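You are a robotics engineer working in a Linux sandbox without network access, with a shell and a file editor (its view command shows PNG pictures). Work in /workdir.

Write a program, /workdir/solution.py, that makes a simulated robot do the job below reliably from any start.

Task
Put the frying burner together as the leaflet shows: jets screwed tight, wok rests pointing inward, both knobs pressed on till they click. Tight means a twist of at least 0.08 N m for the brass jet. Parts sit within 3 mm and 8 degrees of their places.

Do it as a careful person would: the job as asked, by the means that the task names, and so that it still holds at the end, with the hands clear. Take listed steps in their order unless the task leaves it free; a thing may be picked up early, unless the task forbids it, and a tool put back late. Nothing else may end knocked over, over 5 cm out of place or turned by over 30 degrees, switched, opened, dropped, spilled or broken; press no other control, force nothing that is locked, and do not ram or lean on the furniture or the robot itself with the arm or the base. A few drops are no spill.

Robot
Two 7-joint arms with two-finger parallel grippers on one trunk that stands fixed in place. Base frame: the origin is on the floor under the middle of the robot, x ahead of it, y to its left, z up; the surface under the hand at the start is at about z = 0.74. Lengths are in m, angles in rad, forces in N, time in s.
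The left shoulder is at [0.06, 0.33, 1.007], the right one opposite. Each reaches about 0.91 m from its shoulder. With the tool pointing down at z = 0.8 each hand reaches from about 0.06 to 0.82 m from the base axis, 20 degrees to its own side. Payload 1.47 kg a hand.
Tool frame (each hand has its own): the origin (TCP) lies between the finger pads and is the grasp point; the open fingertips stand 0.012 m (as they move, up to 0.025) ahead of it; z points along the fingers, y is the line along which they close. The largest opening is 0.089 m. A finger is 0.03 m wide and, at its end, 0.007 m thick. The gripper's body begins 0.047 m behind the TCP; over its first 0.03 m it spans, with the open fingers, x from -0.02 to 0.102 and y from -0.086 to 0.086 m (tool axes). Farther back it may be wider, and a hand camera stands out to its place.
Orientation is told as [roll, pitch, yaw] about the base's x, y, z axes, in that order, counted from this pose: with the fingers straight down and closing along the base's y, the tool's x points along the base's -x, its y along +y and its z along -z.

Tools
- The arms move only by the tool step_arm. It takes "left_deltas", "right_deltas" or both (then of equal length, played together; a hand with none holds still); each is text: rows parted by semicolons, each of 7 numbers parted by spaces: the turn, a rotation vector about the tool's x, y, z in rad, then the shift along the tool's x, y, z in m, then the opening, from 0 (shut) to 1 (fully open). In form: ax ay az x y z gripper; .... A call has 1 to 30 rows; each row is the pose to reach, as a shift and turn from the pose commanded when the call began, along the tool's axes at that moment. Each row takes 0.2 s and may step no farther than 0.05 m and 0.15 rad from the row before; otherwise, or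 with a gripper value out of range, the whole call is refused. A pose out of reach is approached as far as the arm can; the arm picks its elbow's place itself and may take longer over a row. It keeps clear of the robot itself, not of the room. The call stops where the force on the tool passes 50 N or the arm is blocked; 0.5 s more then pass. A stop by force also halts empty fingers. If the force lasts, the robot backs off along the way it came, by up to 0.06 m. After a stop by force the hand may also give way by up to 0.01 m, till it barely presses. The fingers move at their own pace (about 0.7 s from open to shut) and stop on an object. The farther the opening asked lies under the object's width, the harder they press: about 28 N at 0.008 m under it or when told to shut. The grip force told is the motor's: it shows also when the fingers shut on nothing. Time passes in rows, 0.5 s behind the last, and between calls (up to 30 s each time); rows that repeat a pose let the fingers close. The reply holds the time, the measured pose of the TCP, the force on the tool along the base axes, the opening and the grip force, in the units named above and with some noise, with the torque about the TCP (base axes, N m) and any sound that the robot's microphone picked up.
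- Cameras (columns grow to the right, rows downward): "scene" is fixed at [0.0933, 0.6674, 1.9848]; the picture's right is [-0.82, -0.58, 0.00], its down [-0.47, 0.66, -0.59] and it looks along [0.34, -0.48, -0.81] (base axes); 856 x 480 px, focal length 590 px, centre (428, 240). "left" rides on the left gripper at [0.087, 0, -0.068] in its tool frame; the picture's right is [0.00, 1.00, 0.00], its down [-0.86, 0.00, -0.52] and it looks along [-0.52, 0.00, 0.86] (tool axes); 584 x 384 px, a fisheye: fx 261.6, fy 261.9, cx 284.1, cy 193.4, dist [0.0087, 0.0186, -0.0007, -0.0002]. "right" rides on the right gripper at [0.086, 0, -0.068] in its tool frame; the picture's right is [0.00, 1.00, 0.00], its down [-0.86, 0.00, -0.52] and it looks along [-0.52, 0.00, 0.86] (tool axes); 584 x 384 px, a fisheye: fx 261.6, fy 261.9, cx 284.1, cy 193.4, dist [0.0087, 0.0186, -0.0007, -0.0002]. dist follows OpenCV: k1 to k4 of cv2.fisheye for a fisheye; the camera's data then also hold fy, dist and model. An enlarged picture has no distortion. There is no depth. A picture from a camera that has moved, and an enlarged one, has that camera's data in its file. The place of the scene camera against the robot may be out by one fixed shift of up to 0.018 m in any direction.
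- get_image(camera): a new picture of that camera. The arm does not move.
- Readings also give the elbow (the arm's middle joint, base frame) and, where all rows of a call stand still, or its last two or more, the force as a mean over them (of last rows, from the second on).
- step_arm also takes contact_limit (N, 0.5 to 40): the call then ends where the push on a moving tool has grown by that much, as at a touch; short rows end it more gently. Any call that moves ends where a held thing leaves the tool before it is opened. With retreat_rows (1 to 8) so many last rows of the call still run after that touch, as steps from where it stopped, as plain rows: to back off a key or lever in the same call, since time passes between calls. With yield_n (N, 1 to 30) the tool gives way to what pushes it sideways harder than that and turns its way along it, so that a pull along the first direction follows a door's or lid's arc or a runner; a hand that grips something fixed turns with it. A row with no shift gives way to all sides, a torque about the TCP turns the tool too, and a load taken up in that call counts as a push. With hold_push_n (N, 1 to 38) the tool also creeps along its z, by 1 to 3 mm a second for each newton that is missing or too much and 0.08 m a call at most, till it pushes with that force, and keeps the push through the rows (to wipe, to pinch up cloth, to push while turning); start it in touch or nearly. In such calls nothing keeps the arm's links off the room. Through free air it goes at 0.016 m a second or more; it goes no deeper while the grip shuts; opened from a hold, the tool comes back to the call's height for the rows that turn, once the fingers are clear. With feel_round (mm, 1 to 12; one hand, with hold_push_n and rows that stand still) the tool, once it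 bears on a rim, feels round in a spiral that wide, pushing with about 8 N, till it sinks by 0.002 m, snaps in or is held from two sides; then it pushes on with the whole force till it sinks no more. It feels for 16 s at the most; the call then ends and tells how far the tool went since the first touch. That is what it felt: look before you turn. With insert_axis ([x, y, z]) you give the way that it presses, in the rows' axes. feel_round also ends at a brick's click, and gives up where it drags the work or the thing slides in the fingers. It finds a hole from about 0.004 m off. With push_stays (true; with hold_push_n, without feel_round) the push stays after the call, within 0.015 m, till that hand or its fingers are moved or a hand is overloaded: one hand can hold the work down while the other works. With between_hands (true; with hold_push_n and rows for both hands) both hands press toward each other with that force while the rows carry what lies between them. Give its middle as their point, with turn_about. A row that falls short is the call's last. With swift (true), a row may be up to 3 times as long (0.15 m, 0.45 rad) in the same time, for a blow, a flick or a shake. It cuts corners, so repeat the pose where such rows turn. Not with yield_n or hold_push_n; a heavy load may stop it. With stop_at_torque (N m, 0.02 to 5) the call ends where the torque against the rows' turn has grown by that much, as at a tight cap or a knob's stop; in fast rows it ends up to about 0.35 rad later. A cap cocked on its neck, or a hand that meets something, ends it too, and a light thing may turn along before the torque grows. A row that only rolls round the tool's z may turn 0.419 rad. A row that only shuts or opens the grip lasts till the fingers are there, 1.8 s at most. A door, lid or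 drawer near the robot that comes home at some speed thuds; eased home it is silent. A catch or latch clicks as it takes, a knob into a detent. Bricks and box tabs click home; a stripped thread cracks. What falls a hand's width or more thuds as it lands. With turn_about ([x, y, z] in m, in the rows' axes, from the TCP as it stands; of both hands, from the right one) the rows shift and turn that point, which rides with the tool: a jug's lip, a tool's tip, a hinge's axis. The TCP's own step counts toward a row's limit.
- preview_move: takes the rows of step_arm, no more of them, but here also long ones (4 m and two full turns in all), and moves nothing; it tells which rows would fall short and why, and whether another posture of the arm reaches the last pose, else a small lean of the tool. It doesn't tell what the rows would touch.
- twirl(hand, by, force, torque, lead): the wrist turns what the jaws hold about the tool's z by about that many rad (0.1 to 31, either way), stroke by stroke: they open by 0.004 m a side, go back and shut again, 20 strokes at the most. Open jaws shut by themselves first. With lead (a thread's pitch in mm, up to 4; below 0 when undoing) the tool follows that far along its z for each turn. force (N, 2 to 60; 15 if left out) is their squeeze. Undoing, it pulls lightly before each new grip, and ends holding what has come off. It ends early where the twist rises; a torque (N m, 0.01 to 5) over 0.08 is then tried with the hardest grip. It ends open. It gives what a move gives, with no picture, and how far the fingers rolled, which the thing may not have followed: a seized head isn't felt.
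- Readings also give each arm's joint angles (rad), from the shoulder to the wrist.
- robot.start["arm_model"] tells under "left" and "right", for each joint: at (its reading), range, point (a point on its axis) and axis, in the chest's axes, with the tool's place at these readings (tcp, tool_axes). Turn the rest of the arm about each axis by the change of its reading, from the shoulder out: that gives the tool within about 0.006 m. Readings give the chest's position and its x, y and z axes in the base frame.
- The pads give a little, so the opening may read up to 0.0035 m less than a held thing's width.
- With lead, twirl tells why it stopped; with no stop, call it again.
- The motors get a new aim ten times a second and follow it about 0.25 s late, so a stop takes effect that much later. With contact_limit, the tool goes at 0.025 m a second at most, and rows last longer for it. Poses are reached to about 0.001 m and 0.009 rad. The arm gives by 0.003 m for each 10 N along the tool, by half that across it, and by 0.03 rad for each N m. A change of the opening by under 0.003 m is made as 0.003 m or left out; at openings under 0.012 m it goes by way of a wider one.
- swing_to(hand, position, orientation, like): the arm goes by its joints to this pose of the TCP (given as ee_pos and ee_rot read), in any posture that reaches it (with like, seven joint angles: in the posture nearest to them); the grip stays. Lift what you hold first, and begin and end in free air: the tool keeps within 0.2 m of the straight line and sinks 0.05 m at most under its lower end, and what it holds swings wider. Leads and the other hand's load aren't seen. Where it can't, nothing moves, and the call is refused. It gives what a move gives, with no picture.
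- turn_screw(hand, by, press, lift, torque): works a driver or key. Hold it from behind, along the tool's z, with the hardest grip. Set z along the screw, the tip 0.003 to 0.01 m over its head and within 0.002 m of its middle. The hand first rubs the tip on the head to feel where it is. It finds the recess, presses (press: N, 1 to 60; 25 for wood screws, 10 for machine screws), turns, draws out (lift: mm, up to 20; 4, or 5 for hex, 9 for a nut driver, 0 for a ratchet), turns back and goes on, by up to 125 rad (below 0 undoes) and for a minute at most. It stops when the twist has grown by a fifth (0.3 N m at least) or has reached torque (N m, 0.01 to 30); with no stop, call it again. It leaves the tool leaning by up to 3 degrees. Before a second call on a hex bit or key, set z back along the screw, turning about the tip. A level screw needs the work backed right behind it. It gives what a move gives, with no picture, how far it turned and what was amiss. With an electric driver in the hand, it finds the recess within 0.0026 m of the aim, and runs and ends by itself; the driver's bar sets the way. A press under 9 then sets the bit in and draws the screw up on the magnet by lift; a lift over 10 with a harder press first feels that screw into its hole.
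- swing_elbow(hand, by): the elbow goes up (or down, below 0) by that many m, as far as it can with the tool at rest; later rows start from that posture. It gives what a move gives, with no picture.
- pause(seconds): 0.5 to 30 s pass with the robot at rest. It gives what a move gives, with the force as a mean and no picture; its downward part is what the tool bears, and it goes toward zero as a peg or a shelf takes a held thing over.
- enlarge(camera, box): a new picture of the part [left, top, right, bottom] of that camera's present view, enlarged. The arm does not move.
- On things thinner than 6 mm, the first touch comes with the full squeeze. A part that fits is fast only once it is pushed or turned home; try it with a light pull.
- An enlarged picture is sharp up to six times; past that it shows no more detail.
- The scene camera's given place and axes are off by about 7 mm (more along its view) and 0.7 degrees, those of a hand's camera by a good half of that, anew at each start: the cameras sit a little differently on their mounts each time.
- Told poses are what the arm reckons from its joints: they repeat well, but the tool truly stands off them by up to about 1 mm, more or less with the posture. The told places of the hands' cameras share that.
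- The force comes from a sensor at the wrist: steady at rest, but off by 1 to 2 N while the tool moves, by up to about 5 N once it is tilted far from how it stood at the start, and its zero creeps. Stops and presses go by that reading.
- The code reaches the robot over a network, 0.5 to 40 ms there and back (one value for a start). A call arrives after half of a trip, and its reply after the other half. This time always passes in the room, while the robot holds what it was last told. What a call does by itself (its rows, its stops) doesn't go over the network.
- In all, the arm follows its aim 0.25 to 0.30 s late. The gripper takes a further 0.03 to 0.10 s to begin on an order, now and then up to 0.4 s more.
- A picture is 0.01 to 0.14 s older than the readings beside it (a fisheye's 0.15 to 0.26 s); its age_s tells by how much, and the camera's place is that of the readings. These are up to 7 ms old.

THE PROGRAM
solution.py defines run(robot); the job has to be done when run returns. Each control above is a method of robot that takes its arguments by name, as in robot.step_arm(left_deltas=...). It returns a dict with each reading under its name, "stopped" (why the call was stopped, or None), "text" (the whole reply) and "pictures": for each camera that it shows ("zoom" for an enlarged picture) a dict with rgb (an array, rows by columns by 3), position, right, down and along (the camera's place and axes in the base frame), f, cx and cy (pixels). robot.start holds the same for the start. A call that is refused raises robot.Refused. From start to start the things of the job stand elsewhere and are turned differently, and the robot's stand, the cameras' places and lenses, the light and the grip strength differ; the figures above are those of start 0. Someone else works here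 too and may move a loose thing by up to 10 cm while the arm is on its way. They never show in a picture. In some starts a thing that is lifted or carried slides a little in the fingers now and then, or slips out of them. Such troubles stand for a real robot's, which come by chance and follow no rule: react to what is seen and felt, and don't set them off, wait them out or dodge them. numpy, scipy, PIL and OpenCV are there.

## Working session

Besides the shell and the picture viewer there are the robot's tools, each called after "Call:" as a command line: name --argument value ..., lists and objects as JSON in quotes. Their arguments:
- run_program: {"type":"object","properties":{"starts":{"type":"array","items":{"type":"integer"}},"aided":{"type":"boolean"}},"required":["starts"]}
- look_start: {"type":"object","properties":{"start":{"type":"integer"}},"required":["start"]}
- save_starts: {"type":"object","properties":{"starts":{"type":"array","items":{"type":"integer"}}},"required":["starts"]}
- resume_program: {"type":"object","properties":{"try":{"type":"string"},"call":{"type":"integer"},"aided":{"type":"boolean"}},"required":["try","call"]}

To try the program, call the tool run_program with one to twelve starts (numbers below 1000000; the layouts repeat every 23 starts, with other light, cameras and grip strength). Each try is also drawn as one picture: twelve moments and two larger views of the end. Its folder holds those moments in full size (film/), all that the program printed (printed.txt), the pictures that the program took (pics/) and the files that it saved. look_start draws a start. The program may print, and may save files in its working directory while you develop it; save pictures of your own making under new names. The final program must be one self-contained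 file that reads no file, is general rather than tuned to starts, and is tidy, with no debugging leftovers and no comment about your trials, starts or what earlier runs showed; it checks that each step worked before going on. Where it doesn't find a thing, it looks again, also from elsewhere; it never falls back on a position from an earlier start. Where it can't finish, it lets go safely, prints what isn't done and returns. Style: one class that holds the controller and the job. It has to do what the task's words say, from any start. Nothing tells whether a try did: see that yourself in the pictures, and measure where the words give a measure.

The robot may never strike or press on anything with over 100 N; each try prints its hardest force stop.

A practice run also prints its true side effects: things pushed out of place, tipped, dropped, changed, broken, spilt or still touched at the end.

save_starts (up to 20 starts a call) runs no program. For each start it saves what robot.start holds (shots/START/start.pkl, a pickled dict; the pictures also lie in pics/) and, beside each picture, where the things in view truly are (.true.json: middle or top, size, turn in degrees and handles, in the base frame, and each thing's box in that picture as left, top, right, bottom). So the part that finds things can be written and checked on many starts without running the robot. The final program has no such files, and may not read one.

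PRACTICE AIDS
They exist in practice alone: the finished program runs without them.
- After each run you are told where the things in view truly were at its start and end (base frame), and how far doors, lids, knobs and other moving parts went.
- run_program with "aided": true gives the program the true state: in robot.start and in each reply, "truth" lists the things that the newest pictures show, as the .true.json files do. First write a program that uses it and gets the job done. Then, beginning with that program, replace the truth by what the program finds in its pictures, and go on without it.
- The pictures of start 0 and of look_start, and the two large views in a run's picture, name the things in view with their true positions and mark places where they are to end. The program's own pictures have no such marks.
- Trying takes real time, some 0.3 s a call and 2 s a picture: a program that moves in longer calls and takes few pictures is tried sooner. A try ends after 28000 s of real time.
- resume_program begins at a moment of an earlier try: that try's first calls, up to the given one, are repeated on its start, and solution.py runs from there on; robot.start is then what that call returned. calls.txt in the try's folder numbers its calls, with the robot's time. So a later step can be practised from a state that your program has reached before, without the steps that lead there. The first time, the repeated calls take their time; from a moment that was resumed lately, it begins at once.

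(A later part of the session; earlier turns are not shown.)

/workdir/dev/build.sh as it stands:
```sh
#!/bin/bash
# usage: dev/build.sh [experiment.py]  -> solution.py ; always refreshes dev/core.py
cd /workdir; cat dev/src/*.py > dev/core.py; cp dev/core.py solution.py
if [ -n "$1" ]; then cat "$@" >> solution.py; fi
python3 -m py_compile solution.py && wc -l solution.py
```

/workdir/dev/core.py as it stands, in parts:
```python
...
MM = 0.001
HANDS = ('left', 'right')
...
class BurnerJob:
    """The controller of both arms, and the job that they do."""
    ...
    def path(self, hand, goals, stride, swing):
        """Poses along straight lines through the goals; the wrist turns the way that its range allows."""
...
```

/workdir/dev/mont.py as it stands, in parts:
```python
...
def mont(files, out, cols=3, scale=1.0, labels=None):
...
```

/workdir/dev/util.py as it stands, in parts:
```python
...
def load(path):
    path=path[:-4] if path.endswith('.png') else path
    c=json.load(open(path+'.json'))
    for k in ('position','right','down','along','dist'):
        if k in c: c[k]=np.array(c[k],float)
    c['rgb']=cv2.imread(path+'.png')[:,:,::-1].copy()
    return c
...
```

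```bash
cd /workdir && cat dev/src/20_move.py dev/src/30_cam.py dev/exp_survey.py; nproc; free -g
```

```text
    # ------------------------------------------------------------------ moving the arms

    def call(self, control, **arguments):
        reply = getattr(self.robot, control)(**arguments)
        self.now.update(reply)
        return reply

    def tool(self, hand):
        roll, pitch, yaw = self.now[hand + '_ee_rot']
        return self.frame(self.now[hand + '_ee_pos'], yaw, pitch, roll) @ TOOL_DOWN

    def arm_state(self, hand, poses):
        """How far the wrist is from the shoulder, and the heading of the arm, for tool poses."""
        axis = poses[..., :3, 2]
        arm = poses[..., :3, 3] - WRIST_BEHIND * axis - self.shoulder[hand]
        along = (arm * axis).sum(-1)
        across = np.linalg.norm(arm - along[..., None] * axis, axis=-1)
        return np.hypot(along, across - WRIST_ASIDE), np.arctan2(arm[..., 1], arm[..., 0])

    def wrist_turn(self, hand, poses):
        """The last joint's turn from the middle of its range, and the tool's yaw that has no jump there."""
        middle = self.arm_state(hand, poses)[1] + SIDE[hand] * np.pi
        turn = self.wrap(self.yaw_of(poses) - middle)
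        return turn, middle + turn

    def coordinates(self, hand, pose, present=False):
        roll, pitch, yaw = Rotation.from_matrix((pose @ TOOL_DOWN)[:3, :3]).as_euler('xyz')
        turn, near = self.wrist_turn(hand, pose)
        if present:
            near += SIDE[hand] * self.now[hand + '_joint angles'][6] - turn
        return np.r_[pose[:3, 3], near + self.wrap(yaw - near), pitch, roll]

    def path(self, hand, goals, stride, swing):
        """Poses along straight lines through the goals; the wrist turns the way that its range allows."""
        here, poses = self.coordinates(hand, self.aim[hand], present=True), []
        for goal in goals:
            there = self.coordinates(hand, goal)
            if abs(self.wrap(there[3] - here[3])) < 0.1 and np.linalg.norm(there[:2] - here[:2]) < 0.03:
                there[3] = here[3] + self.wrap(there[3] - here[3])
            way = there - here
            count = int(max(np.linalg.norm(way[:3]) / stride, np.abs(way[3:]).sum() / swing)) + 1
            for t in np.arange(1, count + 1) / count:
                point = here + t * way
                poses.append(self.frame(point[:3], *point[3:]) @ TOOL_DOWN)
            here = there
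        return poses

    def rows(self, hand, poses, widths):
        """Poses and openings in the form that step_arm takes, with no jump in the rotation vector."""
        rows, last = [], np.zeros(3)
        for pose, width in zip(poses, widths):
            step = self.difference(self.aim[hand], pose)
            other = step[3:] * (1 - 2 * np.pi / max(np.linalg.norm(step[3:]), 1e-9))
            last = min((step[3:], other), key=lambda turn: np.linalg.norm(turn - last))
            rows.append(' '.join(f'{v:.5f}' for v in (*last, *step[:3], np.clip(width / FULL_OPENING, 0, 1))))
        return ';'.join(rows)

    def play(self, hand, poses, widths=None, **options):
        """Runs through the poses; tells whether that went to the end without a stop."""
        widths = [self.opening[hand]] * len(poses) if widths is None else widths
        while poses:
            turned = np.cumsum([np.linalg.norm(self.difference(a, b)[3:])
                                for a, b in zip([self.aim[hand]] + poses[:29], poses)])
            count = len(turned) if options.get('stop_at_torque') else int((turned < 4.4).sum())
            reply = self.call('step_arm', **{hand + '_deltas': self.rows(hand, poses[:count], widths)}, **options)
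            self.opening[hand] = widths[count - 1]
            error = self.difference(poses[count - 1], self.tool(hand))
            if reply['stopped'] or 'hold_push_n' in options or np.linalg.norm(error[:3]) > 0.003:
                self.aim[hand] = self.tool(hand)
            else:
                self.aim[hand] = poses[count - 1] @ self.nudge(0.4 * error)
            if reply['stopped']:
                return False
            poses, widths = poses[count:], widths[count:]
        return True

    def move(self, hand, *goals, width=None, settle=0, stride=0.045, swing=0.14, **options):
        if width is not None:
            self.opening[hand] = min(width, FULL_OPENING)
        poses = self.path(hand, goals, stride, swing)
        return self.play(hand, poses + poses[-1:] * settle, **options)

    def set_fingers(self, hand, width):
        self.opening[hand] = min(width, FULL_OPENING)
        self.play(hand, [self.aim[hand]] * 2)
        return self.now[hand + '_width']

    def down_pose(self, place, yaw, lean=0.0):
        return self.frame(place, yaw, lean) @ TOOL_DOWN

    def fly(self, hand, goal, width=None, settle=3):
        """Takes the empty hand to a pose above everything on the table."""
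        here = self.aim[hand]
        rise = [self.shifted(here, z=0.17 + self.table - here[2, 3])] if here[2, 3] < self.table + 0.16 else []
        if rise:
            self.move(hand, *rise)
        return self.move(hand, goal, width=width, settle=settle, swing=0.3, swift=True)

    def park(self, hand):
        place = (0.30, 0.44 * SIDE[hand], self.table + 0.30)
        self.fly(hand, self.down_pose(place, SIDE[hand] * 1.2), FULL_OPENING, settle=0)

    def use(self, hand):
        """Makes room for this hand."""
        for other in HANDS:
            if other != hand and self.active in (other, None):
                self.park(other)
        self.active = hand

    # ------------------------------------------------------------------ cameras

    @staticmethod
    def told_camera(data):
        pose = np.eye(4)
        axes = np.column_stack([data['right'], data['down'], data['along']])
        pose[:3, :3] = Rotation.from_matrix(axes).as_matrix()
        pose[:3, 3] = data['position']
        return pose

    def picture(self, hand, data):
        told = self.told_camera(data)
        return Record(hand=hand, told=told, tool=told @ np.linalg.inv(self.mount[hand]),
                      width=self.now[hand + '_width'], rgb=np.asarray(data['rgb']),
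                      focal=np.array([data['f'], data.get('fy', data['f'])]),
                      centre=np.array([data['cx'], data['cy']]),
                      fisheye=np.array(data['dist']) if data.get('model') == 'fisheye' else None)

    def camera(self, view):
        return view.told @ self.mount_error[view.hand]

    def project(self, view, points, camera=None):
        camera = self.camera(view) if camera is None else camera
        local = (np.asarray(points) - camera[:3, 3]) @ camera[:3, :3]
        if view.fisheye is None:
            return view.centre + view.focal * local[..., :2] / np.maximum(local[..., 2:], 1e-4)
        radius = np.linalg.norm(local[..., :2], axis=-1, keepdims=True) + 1e-12
        angle = np.arctan2(radius, local[..., 2:])
        angle = angle * np.polyval([*view.fisheye[::-1], 1], angle * angle)
        return view.centre + view.focal * local[..., :2] * angle / radius

    def ray(self, view, pixel):
        flat = (np.asarray(pixel, float) - view.centre) / view.focal
        if view.fisheye is not None:
            angle = bent = np.linalg.norm(flat) + 1e-12
            for _ in range(8):
                angle = bent / np.polyval([*view.fisheye[::-1], 1], angle * angle)
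            flat = flat * np.tan(min(angle, 1.5)) / bent
        return self.camera(view)[:3, :3] @ np.r_[flat, 1.0]

    def on_level(self, view, pixel, height):
        """Where the line of sight through a pixel meets a level plane."""
        origin, ray = self.camera(view)[:3, 3], self.ray(view, pixel)
        return origin + ray * (height - origin[2]) / min(ray[2], -1e-3)

    def snap(self, hand):
        return self.picture(hand, self.robot.get_image(camera=hand)['pictures'][hand])

    def zoom(self, hand, points, border=12):
        """An enlarged picture of the part of the present view that holds these points."""
        lens = self.lens[hand]
        pixels = self.project(lens, points, self.tool(hand) @ self.mount[hand] @ self.mount_error[hand])
        size = np.array(lens.rgb.shape[1::-1])
        low, high = np.clip(pixels.min(0), 0, size), np.clip(pixels.max(0), 0, size)
        half = int(np.clip((high - low).max() / 2 + border, 50, 150))
        middle = np.clip((low + high) / 2, half, size - half).astype(int)
        box = [int(v) for v in (*(middle - half), *(middle + half))]
        return self.picture(hand, self.robot.enlarge(camera=hand, box=box)['pictures']['zoom'])


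def run(robot):
    import pickle, time
    t0=time.time()
    j=BurnerJob(robot); cal={}
    # rough base from the blue blob
    best=None
    for v in j.views:
        X,Y=np.meshgrid(np.arange(0.45,0.85,0.002),np.arange(-0.35,0.35,0.002),indexing='ij')
        uv=j.project(v,np.stack([X,Y,np.full_like(X,0.79)],-1)).astype(np.float32)
        o=cv2.remap(v.rgb,uv[...,0],uv[...,1],1).astype(np.float32)
        m=(o[...,2]>1.45*o[...,0]+5).astype(np.float32); best=m if best is None else np.maximum(best,m)
    k=np.zeros((127,127),np.float32); cv2.circle(k,(63,63),63,1,-1)
    s=cv2.filter2D(best,-1,k,borderType=cv2.BORDER_CONSTANT); i=np.unravel_index(s.argmax(),s.shape); C=np.array([X[i],Y[i],0.79]); print('base',C)
    rim=j.lathe([(0.127,0)],16)+C
    for h in ('right','left'):
        j.use(h); s=SIDE[h]; cal[h]=[]
        d=C[:2]-j.shoulder[h][:2]; hd=np.arctan2(d[1],d[0]); Q=j.shoulder[h][:2]+d*min(0.66/np.linalg.norm(d),0.92)
        Q2=j.shoulder[h][:2]+d*(1-0.09/np.linalg.norm(d))
        for p,turn,lean in (([*Q2,0.90],0.5,-0.55),([*Q,0.93],0.5,0),([*Q,0.93],2.2,0),([*Q,0.93],3.9,0),([*Q,0.93],5.6,0)):
            j.fly(h,j.down_pose(p,hd+s*turn,lean),FULL_OPENING); cal[h].append(j.zoom(h,rim)); j.views.append(j.snap(h))
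            print(h,j.now['t'],j.difference(j.down_pose(p,hd+s*turn,lean),j.tool(h)).round(4),j.now['stopped'],j.now[h+'_joint angles'])
        for x,y,yaw in ((0.64,0.36,5.8),(0.64,0.40,4.7),(0.50,0.33,3.14),(0.55,0.22,1.57),(0.40,0.25,0.5)):
            j.fly(h,j.down_pose((x,s*y,0.98),s*yaw),FULL_OPENING); j.views.append(j.snap(h))
            print(h,j.now['t'],j.difference(j.down_pose((x,s*y,0.98),s*yaw),j.tool(h)).round(4),j.now['stopped'],j.now[h+'_joint angles'])
    pickle.dump(dict(views=j.views,cal=cal,C=C),open('survey.pkl','wb'))
    print('real',t0,time.time()-t0)
2
               total        used        free      shared  buff/cache   available
Mem:               3           0           3           0           0           3
Swap:              0           0           0
```

```bash
cd /workdir && sed -i '/print(h,j.now/d' dev/exp_survey.py && sed -i "s/; print('base',C)//" dev/exp_survey.py && dev/build.sh dev/exp_survey.py && cat dev/util.py dev/pfit.py dev/mont.py && ls runs/009_start2 runs/009_start2/pics | head -60; du -sh runs; df -h /workdir
```

```text
384 solution.py
import json, pickle, glob, sys, cv2, numpy as np
from scipy.spatial.transform import Rotation as Rot
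from mont import mont
def load(path):
    path=path[:-4] if path.endswith('.png') else path
    c=json.load(open(path+'.json'))
    for k in ('position','right','down','along','dist'):
        if k in c: c[k]=np.array(c[k],float)
    c['rgb']=cv2.imread(path+'.png')[:,:,::-1].copy()
    return c
def proj(c,P):
    d=np.asarray(P,float)-c['position']; x,y,z=d@c['right'],d@c['down'],d@c['along']
    if c.get('model')=='fisheye':
        r=np.hypot(x,y)+1e-12; th=np.arctan2(r,z); k=c['dist']
        td=th*(1+k[0]*th**2+k[1]*th**4+k[2]*th**6+k[3]*th**8)
        return np.stack([c['cx']+c['f']*td*x/r, c['cy']+c['fy']*td*y/r],-1)
    return np.stack([c['cx']+c['f']*x/z, c['cy']+c['f']*y/z],-1)
def ray(c,uv):
    uv=np.asarray(uv,float)
    x=(uv[...,0]-c['cx'])/c['f']; y=(uv[...,1]-c['cy'])/c.get('fy',c['f'])
    if c.get('model')=='fisheye':
        td=np.hypot(x,y)+1e-12; th=td.copy(); k=c['dist']
        for _ in range(10): th=td/(1+k[0]*th**2+k[1]*th**4+k[2]*th**6+k[3]*th**8)
        v=np.stack([np.sin(th)*x/td,np.sin(th)*y/td,np.cos(th)],-1)
    else:
        v=np.stack([x,y,np.ones_like(x)],-1); v/=np.linalg.norm(v,axis=-1,keepdims=True)
    return v@np.array([c['right'],c['down'],c['along']])
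def hit(c,uv,z):
    d=ray(c,uv); return c['position']+d*((z-c['position'][2])/d[...,2])[...,None]
def ortho(c,z,x0,x1,y0,y1,res):
    X,Y=np.meshgrid(np.arange(x1,x0,-res),np.arange(y1,y0,-res),indexing='ij')
    uv=proj(c,np.stack([X,Y,np.full_like(X,z)],-1)).astype(np.float32)
    return cv2.remap(c['rgb'],uv[...,0],uv[...,1],cv2.INTER_CUBIC)
def truth(i):
    T={}
    for c in ('scene','left','right'):
        for t in json.load(open(f'/workdir/shots/{i}/pics/000_{c}.true.json'))['things']:
            T[(t['name'],tuple(t['centre']))]=t
    return list(T.values())
"""offline: parametric edge fit of convex-solid models, with camera mount correction"""
from util import *
from scipy.spatial import ConvexHull
from scipy.optimize import least_squares
def rz(a): return Rot.from_euler('z',a).as_matrix()
def lathe(prof,n=48,at=(0,0),ph=0):
    a=np.arange(n)*2*np.pi/n+ph
    return np.vstack([np.c_[at[0]+r*np.cos(a),at[1]+r*np.sin(a),np.full(n,z)] for r,z in prof])
def extr(poly,w):  # (x,z) polygon extruded along y
    return np.array([[x,y,z] for x,z in poly for y in (-w,w)])
def box(x0,x1,y0,y1,z0,z1): return np.array([[x,y,z] for x in (x0,x1) for y in (y0,y1) for z in (z0,z1)])
def tube(prof,n=48):
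    a=np.arange(n+1)*2*np.pi/n
    return [np.array([[r*np.cos(t),r*np.sin(t),z] for r,z in prof for t in a[i:i+2]]) for i in range(n)]
def topo(solids,sp):
    I=[];planes=[];off=0
    for k,V in enumerate(solids):
        h=ConvexHull(V); planes.append(np.unique(h.equations.round(7),axis=0))
        for i,s in enumerate(h.simplices):
            for m,j in enumerate(h.neighbors[i]):
                if j>i and h.equations[i,:3]@h.equations[j,:3]<0.9999:
                    a,b=np.delete(s,m); n=max(1,round(np.linalg.norm(V[a]-V[b])/sp))
                    for t in (np.arange(n)+.5)/n: I.append([a+off,b+off,t,k,*h.equations[i,:3],*h.equations[j,:3]])
        off+=len(V)
    I=np.array(I); V=np.vstack(solids); P=pts(V,I)[0]; keep=np.ones(len(I),bool)
    for k,pl in enumerate(planes):
        keep&=~(((P@pl[:,:3].T+pl[:,3]).max(1)<1e-5)&(I[:,3]!=k))
    return I[keep],planes
def pts(V,I):
    a=V[I[:,0].astype(int)];b=V[I[:,1].astype(int)];t=I[:,2:3]
    return a*(1-t)+b*t,(b-a)/np.linalg.norm(b-a,axis=1,keepdims=True)
def blocked(P,C,planes):
    out=np.zeros(len(P),bool); D=C-P; L=np.linalg.norm(D,axis=1); D=D/L[:,None]
    for pl in planes:
        s=P@pl[:,:3].T+pl[:,3]+2e-5; r=D@pl[:,:3].T
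        t=-s/np.where(np.abs(r)<1e-9,1e-9,r)
        out|=np.maximum(np.where(r<0,t,-9).max(1),3e-4)<np.minimum(np.where(r>=0,t,9).min(1),L)
    return out
def corr(c,m):
    A=np.array([c['right'],c['down'],c['along']]).T; c=dict(c)
    c['position']=c['position']+A@m[:3]; c['right'],c['down'],c['along']=(A@Rot.from_rotvec(m[3:6]).as_matrix()).T
    return c
def search(c,P,T,rng,img):
    uv=proj(c,P); t=proj(c,P+1e-4*T)-uv; t/=np.linalg.norm(t,axis=1,keepdims=True)+1e-12; n=np.c_[t[:,1],-t[:,0]]
    s=np.arange(-rng-1,rng+1.01,0.5)
    pr=0
    for k in (-2,0,2):
        q=(uv[:,None]+s[None,:,None]*n[:,None]+k*t[:,None]).astype(np.float32)
        pr=pr+cv2.remap(img,q[...,0],q[...,1],cv2.INTER_LINEAR,borderMode=cv2.BORDER_REPLICATE)/3
    g=np.linalg.norm(pr[:,2:]-pr[:,:-2],axis=2); s=s[1:-1]
    pk=(g[:,1:-1]>=g[:,:-2])&(g[:,1:-1]>g[:,2:])
    sc=np.where(pk,np.minimum(g[:,1:-1],8)*np.exp(-0.5*(s[1:-1]/(0.7*rng))**2),0); j=sc.argmax(1)+1; i=np.arange(len(P))
    a,b,d=g[i,j-1],g[i,j],g[i,j+1]; off=s[j]+0.25*(a-d)/np.minimum(a-2*b+d,-1e-6)
    h,w=img.shape[:2]
    ok=(sc.max(1)>0)&(b>1.5)&(uv[:,0]>3)&(uv[:,1]>3)&(uv[:,0]<w-4)&(uv[:,1]<h-4)
    return uv+off[:,None]*n,n,ok,np.minimum(b/8,1)
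def fit(model,p,free,views,rngs,sp=0.003,mount=None,free_mount=False,pose=None,prior=None,skip=None,quiet=False,occl=None):
    """model(p)->solids(local); pose(p,view)->(R,t)"""
    p=dict(p); mount=np.zeros(6) if mount is None else mount.copy()
    pose=pose or (lambda p,v:(rz(p['yaw']),np.array([p['x'],p['y'],p['z']])))
    imgs=[cv2.GaussianBlur(v['rgb'].astype(np.float32),(0,0),0.8) for v in views]
    for rng in rngs:
        sol=model(p); I,planes=topo(sol,sp); V=np.vstack(sol); P,T=pts(V,I); obs=[]
        if skip is not None: k=~skip(P,p); I=I[k];P=P[k];T=T[k]
        for v,img in zip(views,imgs):
            c=corr(v,mount); R,t=pose(p,v); C=R.T@(c['position']-t)
            f1=((C-P)*I[:,4:7]).sum(1)>0; f2=((C-P)*I[:,7:10]).sum(1)>0
            k=np.where((f1^f2)|(f1&f2&((I[:,4:7]*I[:,7:10]).sum(1)<0.93)))[0]
            k=k[~blocked(P[k],C,planes)]
            if occl: k=k[~occl(v,c,P[k]@R.T+t)]
            q,n,ok,w=search(c,P[k]@R.T+t,T[k]@R.T,rng,img)
            obs.append((I[k][ok],q[ok],n[ok],w[ok],I[k]))
        def res(x):
            pp=dict(p); pp.update(zip(free,x)); m=x[len(free):] if free_mount else mount
            V=np.vstack(model(pp)); r=[]
            for v,(Ik,q,n,w,_) in zip(views,obs):
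                R,t=pose(pp,v); r.append(w*((proj(corr(v,m),pts(V,Ik)[0]@R.T+t)-q)*n).sum(1))
            r.append((x[:len(free)]-x0[:len(free)])*300)
            if prior: r.append(prior(pp))
            return np.concatenate(r)
        x0=np.r_[[p[k] for k in free],mount if free_mount else []]
        s=least_squares(res,x0,loss='cauchy',f_scale=max(0.4,rng/5),x_scale=1e-3,max_nfev=8,diff_step=None)
        p.update(zip(free,s.x))
        if free_mount: mount=s.x[len(free):]
        if not quiet: print('rng',rng,'n',len(s.fun),'med',np.median(np.abs(s.fun)).round(3))
    V=np.vstack(model(p)); outs=[]
    for v,o in zip(views,obs):
        R,t=pose(p,v); im=v['rgb'][:,:,::-1].copy()
        im=np.clip(255*(im/255.)**0.7,0,255).astype(np.uint8)
        for u in proj(corr(v,mount),pts(V,o[4])[0]@R.T+t): cv2.circle(im,(int(u[0]*16),int(u[1]*16)),12,(0,255,0),-1,cv2.LINE_AA,4)
        outs.append(im)
    return p,mount,outs
def pp(p): print({k:round(float(v)*1000,2) for k,v in p.items()})
import sys, cv2, numpy as np
def mont(files, out, cols=3, scale=1.0, labels=None):
    ims=[cv2.imread(f) if isinstance(f,str) else f for f in files]
    ims=[cv2.resize(i,None,fx=scale,fy=scale,interpolation=cv2.INTER_AREA if scale<1 else cv2.INTER_CUBIC) for i in ims]
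    h=max(i.shape[0] for i in ims); w=max(i.shape[1] for i in ims)
    rows=(len(ims)+cols-1)//cols
    M=np.zeros((rows*h,cols*w,3),np.uint8)
    for k,i in enumerate(ims):
        M[(k//cols)*h:(k//cols)*h+i.shape[0],(k%cols)*w:(k%cols)*w+i.shape[1]]=i
        if labels: cv2.putText(M,str(labels[k]),((k%cols)*w+5,(k//cols)*h+18),cv2.FONT_HERSHEY_SIMPLEX,0.55,(0,255,255),1,cv2.LINE_AA)
    cv2.imwrite(out,M)
if __name__=='__main__':
    mont(sys.argv[4:],sys.argv[1],int(sys.argv[2]),float(sys.argv[3]),[f.split('/')[-1][:-4] for f in sys.argv[4:]])
runs/009_start2:
calls.txt
film
film.png
pics
printed.txt
solution.py
survey.pkl

runs/009_start2/pics:
000_left.json
000_left.png
000_right.json
000_right.png
000_scene.json
000_scene.png
004_zoom.json
004_zoom.png
005_right.json
005_right.png
008_zoom.json
008_zoom.png
009_right.json
009_right.png
011_zoom.json
011_zoom.png
012_right.json
012_right.png
015_zoom.json
015_zoom.png
016_right.json
016_right.png
018_zoom.json
018_zoom.png
019_right.json
019_right.png
022_right.json
022_right.png
024_right.json
024_right.png
026_right.json
026_right.png
029_right.json
029_right.png
031_right.json
031_right.png
035_zoom.json
035_zoom.png
036_left.json
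036_left.png
038_zoom.json
038_zoom.png
039_left.json
039_left.png
041_zoom.json
041_zoom.png
042_left.json
042_left.png
045_zoom.json
045_zoom.png
172M	runs
Filesystem      Size  Used Avail Use% Mounted on
/dev/vda        252G  1.6G   80G   2% /
```

Call:
run_program --starts '[0,1,3,4,5,6,8,9,10,11]'

```text
start 0: the program ran to its end; ended at 52 s after 53 calls; force stops 0; side effects: none; picture: runs/010_start0/film.png
truly, at the start (base frame, m): fibre seal middle [0.519, 0.186, 0.744], turned -91.0 degrees; burner head middle [0.643, 0.168, 0.766], turned -56.0 degrees; flame spreader middle [0.445, 0.173, 0.755], turned -84.0 degrees; wind shield middle [0.601, 0.407, 0.76], turned -17.0 degrees; wok rest middle [0.394, -0.277, 0.781], turned -72.0 degrees; wok rest middle [0.64, -0.226, 0.781], turned -86.0 degrees; wok rest middle [0.811, -0.35, 0.781], turned 18.0 degrees; wok rest middle [0.515, -0.427, 0.781], turned -148.0 degrees; brass jet middle [0.724, -0.251, 0.755], turned 45.0 degrees; brass jet middle [0.722, -0.481, 0.755], turned -43.0 degrees; brass jet middle [0.368, -0.177, 0.755], turned -176.0 degrees; brass jet middle [0.469, -0.354, 0.748], turned -13.0 degrees; brass jet middle [0.744, -0.209, 0.755], turned -112.0 degrees; brass jet middle [0.365, -0.385, 0.755], turned 6.0 degrees; red valve knob middle [0.425, 0.005, 0.756], turned -73.0 degrees; black valve knob middle [0.513, 0.252, 0.756], turned 85.0 degrees
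truly, at the end (base frame, m): fibre seal middle [0.519, 0.186, 0.744], turned -91.0 degrees; burner head middle [0.643, 0.168, 0.766], turned -56.0 degrees; flame spreader middle [0.445, 0.173, 0.755], turned -84.0 degrees; wind shield middle [0.601, 0.407, 0.76], turned -17.0 degrees; wok rest middle [0.394, -0.277, 0.781], turned -72.0 degrees; wok rest middle [0.64, -0.226, 0.781], turned -86.0 degrees; wok rest middle [0.811, -0.35, 0.781], turned 18.0 degrees; wok rest middle [0.515, -0.427, 0.781], turned -148.0 degrees; brass jet middle [0.724, -0.251, 0.755], turned 45.0 degrees; brass jet middle [0.722, -0.481, 0.755], turned -43.0 degrees; brass jet middle [0.368, -0.177, 0.755], turned -176.0 degrees; brass jet middle [0.469, -0.354, 0.748], turned -13.0 degrees; brass jet middle [0.744, -0.209, 0.755], turned -112.0 degrees; brass jet middle [0.365, -0.385, 0.755], turned 6.0 degrees; red valve knob middle [0.425, 0.005, 0.756], turned -73.0 degrees; black valve knob middle [0.513, 0.252, 0.756], turned 85.0 degrees
real 1798112840.0094135 158.25279831886292

start 1: the program ran to its end; ended at 52 s after 53 calls; force stops 0; side effects: none; picture: runs/010_start1/film.png
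truly, at the start (base frame, m): fibre seal middle [0.42, 0.004, 0.744], turned 41.0 degrees; burner head middle [0.675, 0.193, 0.766], turned 32.0 degrees; flame spreader middle [0.375, 0.097, 0.755], turned -36.0 degrees; wind shield middle [0.733, 0.408, 0.76], turned 54.0 degrees; wok rest middle [0.711, -0.405, 0.781], turned 12.0 degrees; wok rest middle [0.379, -0.212, 0.781], turned 4.0 degrees; wok rest middle [0.623, -0.488, 0.781], turned 101.0 degrees; wok rest middle [0.812, -0.34, 0.781], turned 102.0 degrees; brass jet middle [0.411, -0.162, 0.755], turned -178.0 degrees; brass jet middle [0.489, -0.251, 0.755], turned -120.0 degrees; brass jet middle [0.573, -0.17, 0.763], turned 82.0 degrees; brass jet middle [0.615, -0.274, 0.763], turned 148.0 degrees; brass jet middle [0.467, 0.022, 0.749], turned 131.0 degrees; brass jet middle [0.718, -0.277, 0.755], turned -168.0 degrees; red valve knob middle [0.619, -0.334, 0.756], turned 140.0 degrees; black valve knob middle [0.529, 0.132, 0.756], turned -31.0 degrees
truly, at the end (base frame, m): fibre seal middle [0.42, 0.004, 0.744], turned 41.0 degrees; burner head middle [0.675, 0.193, 0.766], turned 32.0 degrees; flame spreader middle [0.375, 0.097, 0.755], turned -36.0 degrees; wind shield middle [0.733, 0.408, 0.76], turned 54.0 degrees; wok rest middle [0.711, -0.405, 0.781], turned 12.0 degrees; wok rest middle [0.379, -0.212, 0.781], turned 4.0 degrees; wok rest middle [0.623, -0.488, 0.781], turned 101.0 degrees; wok rest middle [0.812, -0.34, 0.781], turned 102.0 degrees; brass jet middle [0.411, -0.162, 0.755], turned -178.0 degrees; brass jet middle [0.489, -0.251, 0.755], turned -120.0 degrees; brass jet middle [0.573, -0.17, 0.763], turned 82.0 degrees; brass jet middle [0.615, -0.274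, 0.763], turned 148.0 degrees; brass jet middle [0.467, 0.022, 0.749], turned 131.0 degrees; brass jet middle [0.718, -0.277, 0.755], turned -168.0 degrees; red valve knob middle [0.619, -0.334, 0.756], turned 140.0 degrees; black valve knob middle [0.529, 0.132, 0.756], turned -31.0 degrees
real 1798112796.9056616 158.02640199661255

start 3: the program ran to its end; ended at 53 s after 53 calls; force stops 0; side effects: none; picture: runs/010_start3/film.png
truly, at the start (base frame, m): fibre seal middle [0.477, 0.152, 0.744], turned 175.0 degrees; burner head middle [0.694, 0.154, 0.766], turned 20.0 degrees; flame spreader middle [0.435, 0.039, 0.755], turned 109.0 degrees; wind shield middle [0.653, 0.334, 0.76], turned 103.0 degrees; wok rest middle [0.512, -0.398, 0.781], turned -104.0 degrees; wok rest middle [0.411, -0.403, 0.781], turned -37.0 degrees; wok rest middle [0.711, -0.181, 0.781], turned 0.0 degrees; wok rest middle [0.399, -0.205, 0.781], turned 31.0 degrees; brass jet middle [0.695, -0.295, 0.755], turned -8.0 degrees; brass jet middle [0.609, -0.184, 0.755], turned -129.0 degrees; brass jet middle [0.354, -0.073, 0.755], turned 152.0 degrees; brass jet middle [0.655, -0.268, 0.755], turned -62.0 degrees; brass jet middle [0.699, -0.248, 0.755], turned -38.0 degrees; brass jet middle [0.634, -0.386, 0.755], turned 41.0 degrees; red valve knob middle [0.526, -0.126, 0.756], turned 133.0 degrees; black valve knob middle [0.433, -0.038, 0.756], turned 105.0 degrees
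truly, at the end (base frame, m): fibre seal middle [0.477, 0.152, 0.744], turned 175.0 degrees; burner head middle [0.694, 0.154, 0.766], turned 20.0 degrees; flame spreader middle [0.435, 0.039, 0.755], turned 109.0 degrees; wind shield middle [0.653, 0.334, 0.76], turned 103.0 degrees; wok rest middle [0.512, -0.398, 0.781], turned -104.0 degrees; wok rest middle [0.411, -0.403, 0.781], turned -37.0 degrees; wok rest middle [0.711, -0.181, 0.781], turned 0.0 degrees; wok rest middle [0.399, -0.205, 0.781], turned 31.0 degrees; brass jet middle [0.695, -0.295, 0.755], turned -8.0 degrees; brass jet middle [0.609, -0.184, 0.755], turned -129.0 degrees; brass jet middle [0.354, -0.073, 0.755], turned 152.0 degrees; brass jet middle [0.655, -0.268, 0.755], turned -62.0 degrees; brass jet middle [0.699, -0.248, 0.755], turned -38.0 degrees; brass jet middle [0.634, -0.386, 0.755], turned 41.0 degrees; red valve knob middle [0.526, -0.126, 0.756], turned 133.0 degrees; black valve knob middle [0.433, -0.038, 0.756], turned 105.0 degrees
real 1798112879.1636548 140.33064770698547

start 4: the program ran to its end; ended at 53 s after 53 calls; force stops 0; side effects: none; picture: runs/010_start4/film.png
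truly, at the start (base frame, m): fibre seal middle [0.332, -0.124, 0.744], turned -113.0 degrees; burner head middle [0.7, 0.11, 0.766], turned 49.0 degrees; flame spreader middle [0.365, 0.003, 0.755], turned 29.0 degrees; wind shield middle [0.673, 0.309, 0.76], turned 152.0 degrees; wok rest middle [0.666, -0.521, 0.781], turned 87.0 degrees; wok rest middle [0.555, -0.474, 0.781], turned -148.0 degrees; wok rest middle [0.427, -0.327, 0.781], turned 84.0 degrees; wok rest middle [0.679, -0.306, 0.781], turned 27.0 degrees; brass jet middle [0.69, -0.399, 0.755], turned -65.0 degrees; brass jet middle [0.754, -0.425, 0.755], turned -177.0 degrees; brass jet middle [0.643, -0.245, 0.755], turned 157.0 degrees; brass jet middle [0.51, 0.016, 0.755], turned 149.0 degrees; brass jet middle [0.377, -0.336, 0.755], turned -60.0 degrees; brass jet middle [0.702, -0.256, 0.755], turned -80.0 degrees; red valve knob middle [0.635, -0.399, 0.756], turned 131.0 degrees; black valve knob middle [0.504, 0.155, 0.756], turned -16.0 degrees
truly, at the end (base frame, m): fibre seal middle [0.332, -0.124, 0.744], turned -113.0 degrees; burner head middle [0.7, 0.11, 0.766], turned 49.0 degrees; flame spreader middle [0.365, 0.003, 0.755], turned 29.0 degrees; wind shield middle [0.673, 0.309, 0.76], turned 152.0 degrees; wok rest middle [0.666, -0.521, 0.781], turned 87.0 degrees; wok rest middle [0.555, -0.474, 0.781], turned -148.0 degrees; wok rest middle [0.427, -0.327, 0.781], turned 84.0 degrees; wok rest middle [0.679, -0.306, 0.781], turned 27.0 degrees; brass jet middle [0.69, -0.399, 0.755], turned -65.0 degrees; brass jet middle [0.754, -0.425, 0.755], turned -177.0 degrees; brass jet middle [0.643, -0.245, 0.755], turned 157.0 degrees; brass jet middle [0.51, 0.016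, 0.755], turned 149.0 degrees; brass jet middle [0.377, -0.336, 0.755], turned -60.0 degrees; brass jet middle [0.702, -0.256, 0.755], turned -80.0 degrees; red valve knob middle [0.635, -0.399, 0.756], turned 131.0 degrees; black valve knob middle [0.504, 0.155, 0.756], turned -16.0 degrees
real 1798112837.3985136 163.69990825653076

start 5: the program ran to its end; ended at 53 s after 53 calls; force stops 0; side effects: none; picture: runs/010_start5/film.png
truly, at the start (base frame, m): fibre seal middle [0.726, 0.189, 0.744], turned 76.0 degrees; burner head middle [0.635, 0.064, 0.766], turned -93.0 degrees; flame spreader middle [0.352, 0.014, 0.755], turned 131.0 degrees; wind shield middle [0.493, 0.32, 0.76], turned -119.0 degrees; wok rest middle [0.655, -0.276, 0.781], turned -137.0 degrees; wok rest middle [0.481, -0.23, 0.781], turned -95.0 degrees; wok rest middle [0.747, -0.287, 0.781], turned -116.0 degrees; wok rest middle [0.311, -0.287, 0.781], turned -178.0 degrees; brass jet middle [0.433, -0.403, 0.755], turned 34.0 degrees; brass jet middle [0.515, -0.428, 0.748], turned 89.0 degrees; brass jet middle [0.644, -0.562, 0.755], turned 54.0 degrees; brass jet middle [0.782, -0.466, 0.755], turned 85.0 degrees; brass jet middle [0.599, -0.524, 0.755], turned 122.0 degrees; brass jet middle [0.699, -0.51, 0.755], turned -52.0 degrees; red valve knob middle [0.427, -0.495, 0.756], turned -180.0 degrees; black valve knob middle [0.338, -0.223, 0.756], turned -9.0 degrees
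truly, at the end (base frame, m): fibre seal middle [0.726, 0.189, 0.744], turned 76.0 degrees; burner head middle [0.635, 0.064, 0.766], turned -93.0 degrees; flame spreader middle [0.352, 0.014, 0.755], turned 131.0 degrees; wind shield middle [0.493, 0.32, 0.76], turned -119.0 degrees; wok rest middle [0.655, -0.276, 0.781], turned -137.0 degrees; wok rest middle [0.481, -0.23, 0.781], turned -95.0 degrees; wok rest middle [0.747, -0.287, 0.781], turned -116.0 degrees; wok rest middle [0.311, -0.287, 0.781], turned -178.0 degrees; brass jet middle [0.433, -0.403, 0.755], turned 34.0 degrees; brass jet middle [0.515, -0.428, 0.748], turned 89.0 degrees; brass jet middle [0.644, -0.562, 0.755], turned 54.0 degrees; brass jet middle [0.782, -0.466, 0.755], turned 85.0 degrees; brass jet middle [0.599, -0.524, 0.755], turned 122.0 degrees; brass jet middle [0.699, -0.51, 0.755], turned -52.0 degrees; red valve knob middle [0.427, -0.495, 0.756], turned -180.0 degrees; black valve knob middle [0.338, -0.223, 0.756], turned -9.0 degrees
real 1798112837.4030664 157.7829556465149

start 6: the program ran to its end; ended at 56 s after 54 calls; force stops 0; side effects: none; picture: runs/010_start6/film.png
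truly, at the start (base frame, m): fibre seal middle [0.489, 0.233, 0.744], turned -13.0 degrees; burner head middle [0.637, 0.139, 0.766], turned -27.0 degrees; flame spreader middle [0.814, 0.355, 0.755], turned -51.0 degrees; wind shield middle [0.569, 0.423, 0.76], turned -4.0 degrees; wok rest middle [0.689, -0.29, 0.781], turned -77.0 degrees; wok rest middle [0.64, -0.388, 0.781], turned -28.0 degrees; wok rest middle [0.601, -0.48, 0.781], turned -5.0 degrees; wok rest middle [0.685, -0.154, 0.781], turned -1.0 degrees; brass jet middle [0.492, 0.065, 0.755], turned 131.0 degrees; brass jet middle [0.35, -0.003, 0.755], turned 157.0 degrees; brass jet middle [0.554, -0.286, 0.763], turned 106.0 degrees; brass jet middle [0.515, -0.408, 0.755], turned -128.0 degrees; brass jet middle [0.452, -0.115, 0.755], turned 71.0 degrees; brass jet middle [0.431, -0.185, 0.755], turned -5.0 degrees; red valve knob middle [0.437, 0.025, 0.756], turned -97.0 degrees; black valve knob middle [0.594, 0.291, 0.756], turned 149.0 degrees
truly, at the end (base frame, m): fibre seal middle [0.489, 0.233, 0.744], turned -13.0 degrees; burner head middle [0.637, 0.139, 0.766], turned -27.0 degrees; flame spreader middle [0.814, 0.355, 0.755], turned -51.0 degrees; wind shield middle [0.569, 0.423, 0.76], turned -4.0 degrees; wok rest middle [0.689, -0.29, 0.781], turned -77.0 degrees; wok rest middle [0.64, -0.388, 0.781], turned -28.0 degrees; wok rest middle [0.601, -0.48, 0.781], turned -5.0 degrees; wok rest middle [0.685, -0.154, 0.781], turned -1.0 degrees; brass jet middle [0.492, 0.065, 0.755], turned 131.0 degrees; brass jet middle [0.35, -0.003, 0.755], turned 157.0 degrees; brass jet middle [0.554, -0.286, 0.763], turned 106.0 degrees; brass jet middle [0.515, -0.408, 0.755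], turned -128.0 degrees; brass jet middle [0.452, -0.115, 0.755], turned 71.0 degrees; brass jet middle [0.431, -0.185, 0.755], turned -5.0 degrees; red valve knob middle [0.437, 0.025, 0.756], turned -97.0 degrees; black valve knob middle [0.594, 0.291, 0.756], turned 149.0 degrees
real 1798112891.0566585 139.7738471031189

start 8: the program ran to its end; ended at 52 s after 53 calls; force stops 0; side effects: none; picture: runs/010_start8/film.png
truly, at the start (base frame, m): fibre seal middle [0.685, 0.234, 0.744], turned 20.0 degrees; burner head middle [0.382, 0.068, 0.766], turned -159.0 degrees; flame spreader middle [0.516, 0.191, 0.755], turned 122.0 degrees; wind shield middle [0.709, 0.434, 0.76], turned -102.0 degrees; wok rest middle [0.785, -0.348, 0.781], turned -131.0 degrees; wok rest middle [0.624, -0.473, 0.781], turned 44.0 degrees; wok rest middle [0.674, -0.162, 0.781], turned 23.0 degrees; wok rest middle [0.467, -0.397, 0.781], turned -57.0 degrees; brass jet middle [0.564, -0.411, 0.755], turned 163.0 degrees; brass jet middle [0.55, -0.235, 0.763], turned -42.0 degrees; brass jet middle [0.748, -0.486, 0.755], turned 158.0 degrees; brass jet middle [0.386, -0.153, 0.755], turned -152.0 degrees; brass jet middle [0.678, -0.321, 0.755], turned -32.0 degrees; brass jet middle [0.832, -0.445, 0.755], turned -166.0 degrees; red valve knob middle [0.392, -0.096, 0.756], turned 117.0 degrees; black valve knob middle [0.381, 0.236, 0.756], turned -127.0 degrees
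truly, at the end (base frame, m): fibre seal middle [0.685, 0.234, 0.744], turned 20.0 degrees; burner head middle [0.382, 0.068, 0.766], turned -159.0 degrees; flame spreader middle [0.516, 0.191, 0.755], turned 122.0 degrees; wind shield middle [0.709, 0.434, 0.76], turned -102.0 degrees; wok rest middle [0.785, -0.348, 0.781], turned -131.0 degrees; wok rest middle [0.624, -0.473, 0.781], turned 44.0 degrees; wok rest middle [0.674, -0.162, 0.781], turned 23.0 degrees; wok rest middle [0.467, -0.397, 0.781], turned -57.0 degrees; brass jet middle [0.564, -0.411, 0.755], turned 163.0 degrees; brass jet middle [0.55, -0.235, 0.763], turned -42.0 degrees; brass jet middle [0.748, -0.486, 0.755], turned 158.0 degrees; brass jet middle [0.386, -0.153, 0.755], turned -152.0 degrees; brass jet middle [0.678, -0.321, 0.755], turned -32.0 degrees; brass jet middle [0.832, -0.445, 0.755], turned -166.0 degrees; red valve knob middle [0.392, -0.096, 0.756], turned 117.0 degrees; black valve knob middle [0.381, 0.236, 0.756], turned -127.0 degrees
real 1798112800.8067145 155.53056979179382

start 9: the program ran to its end; ended at 50 s after 52 calls; force stops 0; side effects: none; picture: runs/010_start9/film.png
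truly, at the start (base frame, m): fibre seal middle [0.399, 0.035, 0.744], turned -107.0 degrees; burner head middle [0.661, 0.112, 0.766], turned 38.0 degrees; flame spreader middle [0.353, 0.251, 0.755], turned -24.0 degrees; wind shield middle [0.64, 0.32, 0.76], turned -155.0 degrees; wok rest middle [0.573, -0.401, 0.781], turned -126.0 degrees; wok rest middle [0.845, -0.389, 0.781], turned 35.0 degrees; wok rest middle [0.678, -0.212, 0.781], turned -50.0 degrees; wok rest middle [0.802, -0.289, 0.781], turned 0.0 degrees; brass jet middle [0.507, -0.33, 0.755], turned -114.0 degrees; brass jet middle [0.592, -0.232, 0.763], turned -134.0 degrees; brass jet middle [0.646, -0.385, 0.755], turned 39.0 degrees; brass jet middle [0.451, -0.265, 0.755], turned -25.0 degrees; brass jet middle [0.366, -0.203, 0.755], turned 143.0 degrees; brass jet middle [0.633, -0.336, 0.755], turned -45.0 degrees; red valve knob middle [0.399, -0.05, 0.756], turned 55.0 degrees; black valve knob middle [0.434, -0.124, 0.756], turned -143.0 degrees
truly, at the end (base frame, m): fibre seal middle [0.399, 0.035, 0.744], turned -107.0 degrees; burner head middle [0.661, 0.112, 0.766], turned 38.0 degrees; flame spreader middle [0.353, 0.251, 0.755], turned -24.0 degrees; wind shield middle [0.64, 0.32, 0.76], turned -155.0 degrees; wok rest middle [0.573, -0.401, 0.781], turned -126.0 degrees; wok rest middle [0.845, -0.389, 0.781], turned 35.0 degrees; wok rest middle [0.678, -0.212, 0.781], turned -50.0 degrees; wok rest middle [0.802, -0.289, 0.781], turned 0.0 degrees; brass jet middle [0.507, -0.33, 0.755], turned -114.0 degrees; brass jet middle [0.592, -0.232, 0.763], turned -134.0 degrees; brass jet middle [0.646, -0.385, 0.755], turned 39.0 degrees; brass jet middle [0.451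, -0.265, 0.755], turned -25.0 degrees; brass jet middle [0.366, -0.203, 0.755], turned 143.0 degrees; brass jet middle [0.633, -0.336, 0.755], turned -45.0 degrees; red valve knob middle [0.399, -0.05, 0.756], turned 55.0 degrees; black valve knob middle [0.434, -0.124, 0.756], turned -143.0 degrees
real 1798112798.9664507 152.36021041870117

start 10: the program ran to its end; ended at 51 s after 54 calls; force stops 0; side effects: none; picture: runs/010_start10/film.png
truly, at the start (base frame, m): fibre seal middle [0.52, 0.255, 0.744], turned 105.0 degrees; burner head middle [0.698, 0.161, 0.766], turned 27.0 degrees; flame spreader middle [0.365, 0.24, 0.755], turned 67.0 degrees; wind shield middle [0.674, 0.409, 0.76], turned 151.0 degrees; wok rest middle [0.362, -0.096, 0.781], turned -154.0 degrees; wok rest middle [0.584, -0.141, 0.781], turned -21.0 degrees; wok rest middle [0.578, -0.439, 0.781], turned 35.0 degrees; wok rest middle [0.872, -0.303, 0.781], turned 67.0 degrees; brass jet middle [0.715, -0.172, 0.755], turned 81.0 degrees; brass jet middle [0.513, -0.159, 0.755], turned 163.0 degrees; brass jet middle [0.683, -0.408, 0.755], turned -11.0 degrees; brass jet middle [0.618, -0.266, 0.755], turned 76.0 degrees; brass jet middle [0.39, -0.283, 0.755], turned 57.0 degrees; brass jet middle [0.678, -0.212, 0.755], turned -26.0 degrees; red valve knob middle [0.484, 0.049, 0.756], turned 81.0 degrees; black valve knob middle [0.417, 0.162, 0.756], turned -129.0 degrees
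truly, at the end (base frame, m): fibre seal middle [0.52, 0.255, 0.744], turned 105.0 degrees; burner head middle [0.698, 0.161, 0.766], turned 27.0 degrees; flame spreader middle [0.365, 0.24, 0.755], turned 67.0 degrees; wind shield middle [0.674, 0.409, 0.76], turned 151.0 degrees; wok rest middle [0.362, -0.096, 0.781], turned -154.0 degrees; wok rest middle [0.584, -0.141, 0.781], turned -21.0 degrees; wok rest middle [0.578, -0.439, 0.781], turned 35.0 degrees; wok rest middle [0.872, -0.303, 0.781], turned 67.0 degrees; brass jet middle [0.715, -0.172, 0.755], turned 81.0 degrees; brass jet middle [0.513, -0.159, 0.755], turned 163.0 degrees; brass jet middle [0.683, -0.408, 0.755], turned -11.0 degrees; brass jet middle [0.618, -0.266, 0.755], turned 76.0 degrees; brass jet middle [0.39, -0.283, 0.755], turned 57.0 degrees; brass jet middle [0.678, -0.212, 0.755], turned -26.0 degrees; red valve knob middle [0.484, 0.049, 0.756], turned 81.0 degrees; black valve knob middle [0.417, 0.162, 0.756], turned -129.0 degrees
real 1798112798.9220257 154.48581314086914

start 11: the program ran to its end; ended at 52 s after 53 calls; force stops 0; side effects: none; picture: runs/010_start11/film.png
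truly, at the start (base frame, m): fibre seal middle [0.441, 0.262, 0.744], turned 78.0 degrees; burner head middle [0.715, 0.176, 0.766], turned 113.0 degrees; flame spreader middle [0.559, 0.248, 0.755], turned -166.0 degrees; wind shield middle [0.727, 0.373, 0.76], turned -91.0 degrees; wok rest middle [0.515, 0.156, 0.781], turned -85.0 degrees; wok rest middle [0.686, -0.198, 0.781], turned 62.0 degrees; wok rest middle [0.604, -0.329, 0.781], turned -179.0 degrees; wok rest middle [0.889, -0.253, 0.781], turned -93.0 degrees; brass jet middle [0.764, -0.171, 0.755], turned -44.0 degrees; brass jet middle [0.467, -0.073, 0.755], turned -50.0 degrees; brass jet middle [0.411, 0.076, 0.755], turned -129.0 degrees; brass jet middle [0.589, -0.4, 0.755], turned 75.0 degrees; brass jet middle [0.394, -0.005, 0.755], turned -142.0 degrees; brass jet middle [0.669, -0.298, 0.755], turned 114.0 degrees; red valve knob middle [0.44, -0.221, 0.756], turned -170.0 degrees; black valve knob middle [0.567, 0.389, 0.756], turned 96.0 degrees
truly, at the end (base frame, m): fibre seal middle [0.441, 0.262, 0.744], turned 78.0 degrees; burner head middle [0.715, 0.176, 0.766], turned 113.0 degrees; flame spreader middle [0.559, 0.248, 0.755], turned -166.0 degrees; wind shield middle [0.727, 0.373, 0.76], turned -91.0 degrees; wok rest middle [0.515, 0.156, 0.781], turned -85.0 degrees; wok rest middle [0.686, -0.198, 0.781], turned 62.0 degrees; wok rest middle [0.604, -0.329, 0.781], turned -179.0 degrees; wok rest middle [0.889, -0.253, 0.781], turned -93.0 degrees; brass jet middle [0.764, -0.171, 0.755], turned -44.0 degrees; brass jet middle [0.467, -0.073, 0.755], turned -50.0 degrees; brass jet middle [0.411, 0.076, 0.755], turned -129.0 degrees; brass jet middle [0.589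, -0.4, 0.755], turned 75.0 degrees; brass jet middle [0.394, -0.005, 0.755], turned -142.0 degrees; brass jet middle [0.669, -0.298, 0.755], turned 114.0 degrees; red valve knob middle [0.44, -0.221, 0.756], turned -170.0 degrees; black valve knob middle [0.567, 0.389, 0.756], turned 96.0 degrees
real 1798112834.805495 154.422301530838
```

```bash
cd /workdir && cat > dev/off.py <<'EOF'
"""offline access to survey data"""
import sys, pickle, glob, json, numpy as np, cv2
sys.path.insert(0,'/workdir/dev')
import core
from core import BurnerJob, Record, MM, HANDS
from mont import mont
from util import truth
class Fake:
    def __init__(s,i): s.start=pickle.load(open(f'/workdir/shots/{i}/start.pkl','rb'))
def job(i):
    j=BurnerJob(Fake(i)); d=pickle.load(open(sorted(glob.glob(f'/workdir/runs/0[01][90]_start{i}/survey.pkl'))[-1],'rb'))
    j.views=d['views']; return j,d
def bgr(v,g=1.0): 
    im=v.rgb if hasattr(v,'rgb') else v
    return np.clip(255*(im[:,:,::-1]/255.)**g,0,255).astype(np.uint8).copy()
EOF
python3 - <<'EOF'
import sys; sys.path.insert(0,'/workdir/dev')
from off import *
j,d=job(6)
mont([bgr(v) for v in j.views[:12]],'/workdir/pics/a.png',3,0.9)
mont([bgr(v) for v in d['cal']['right']+d['cal']['left'][:1]],'/workdir/pics/b.png',3,0.8)
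EOF
```

```text
(no output)
```

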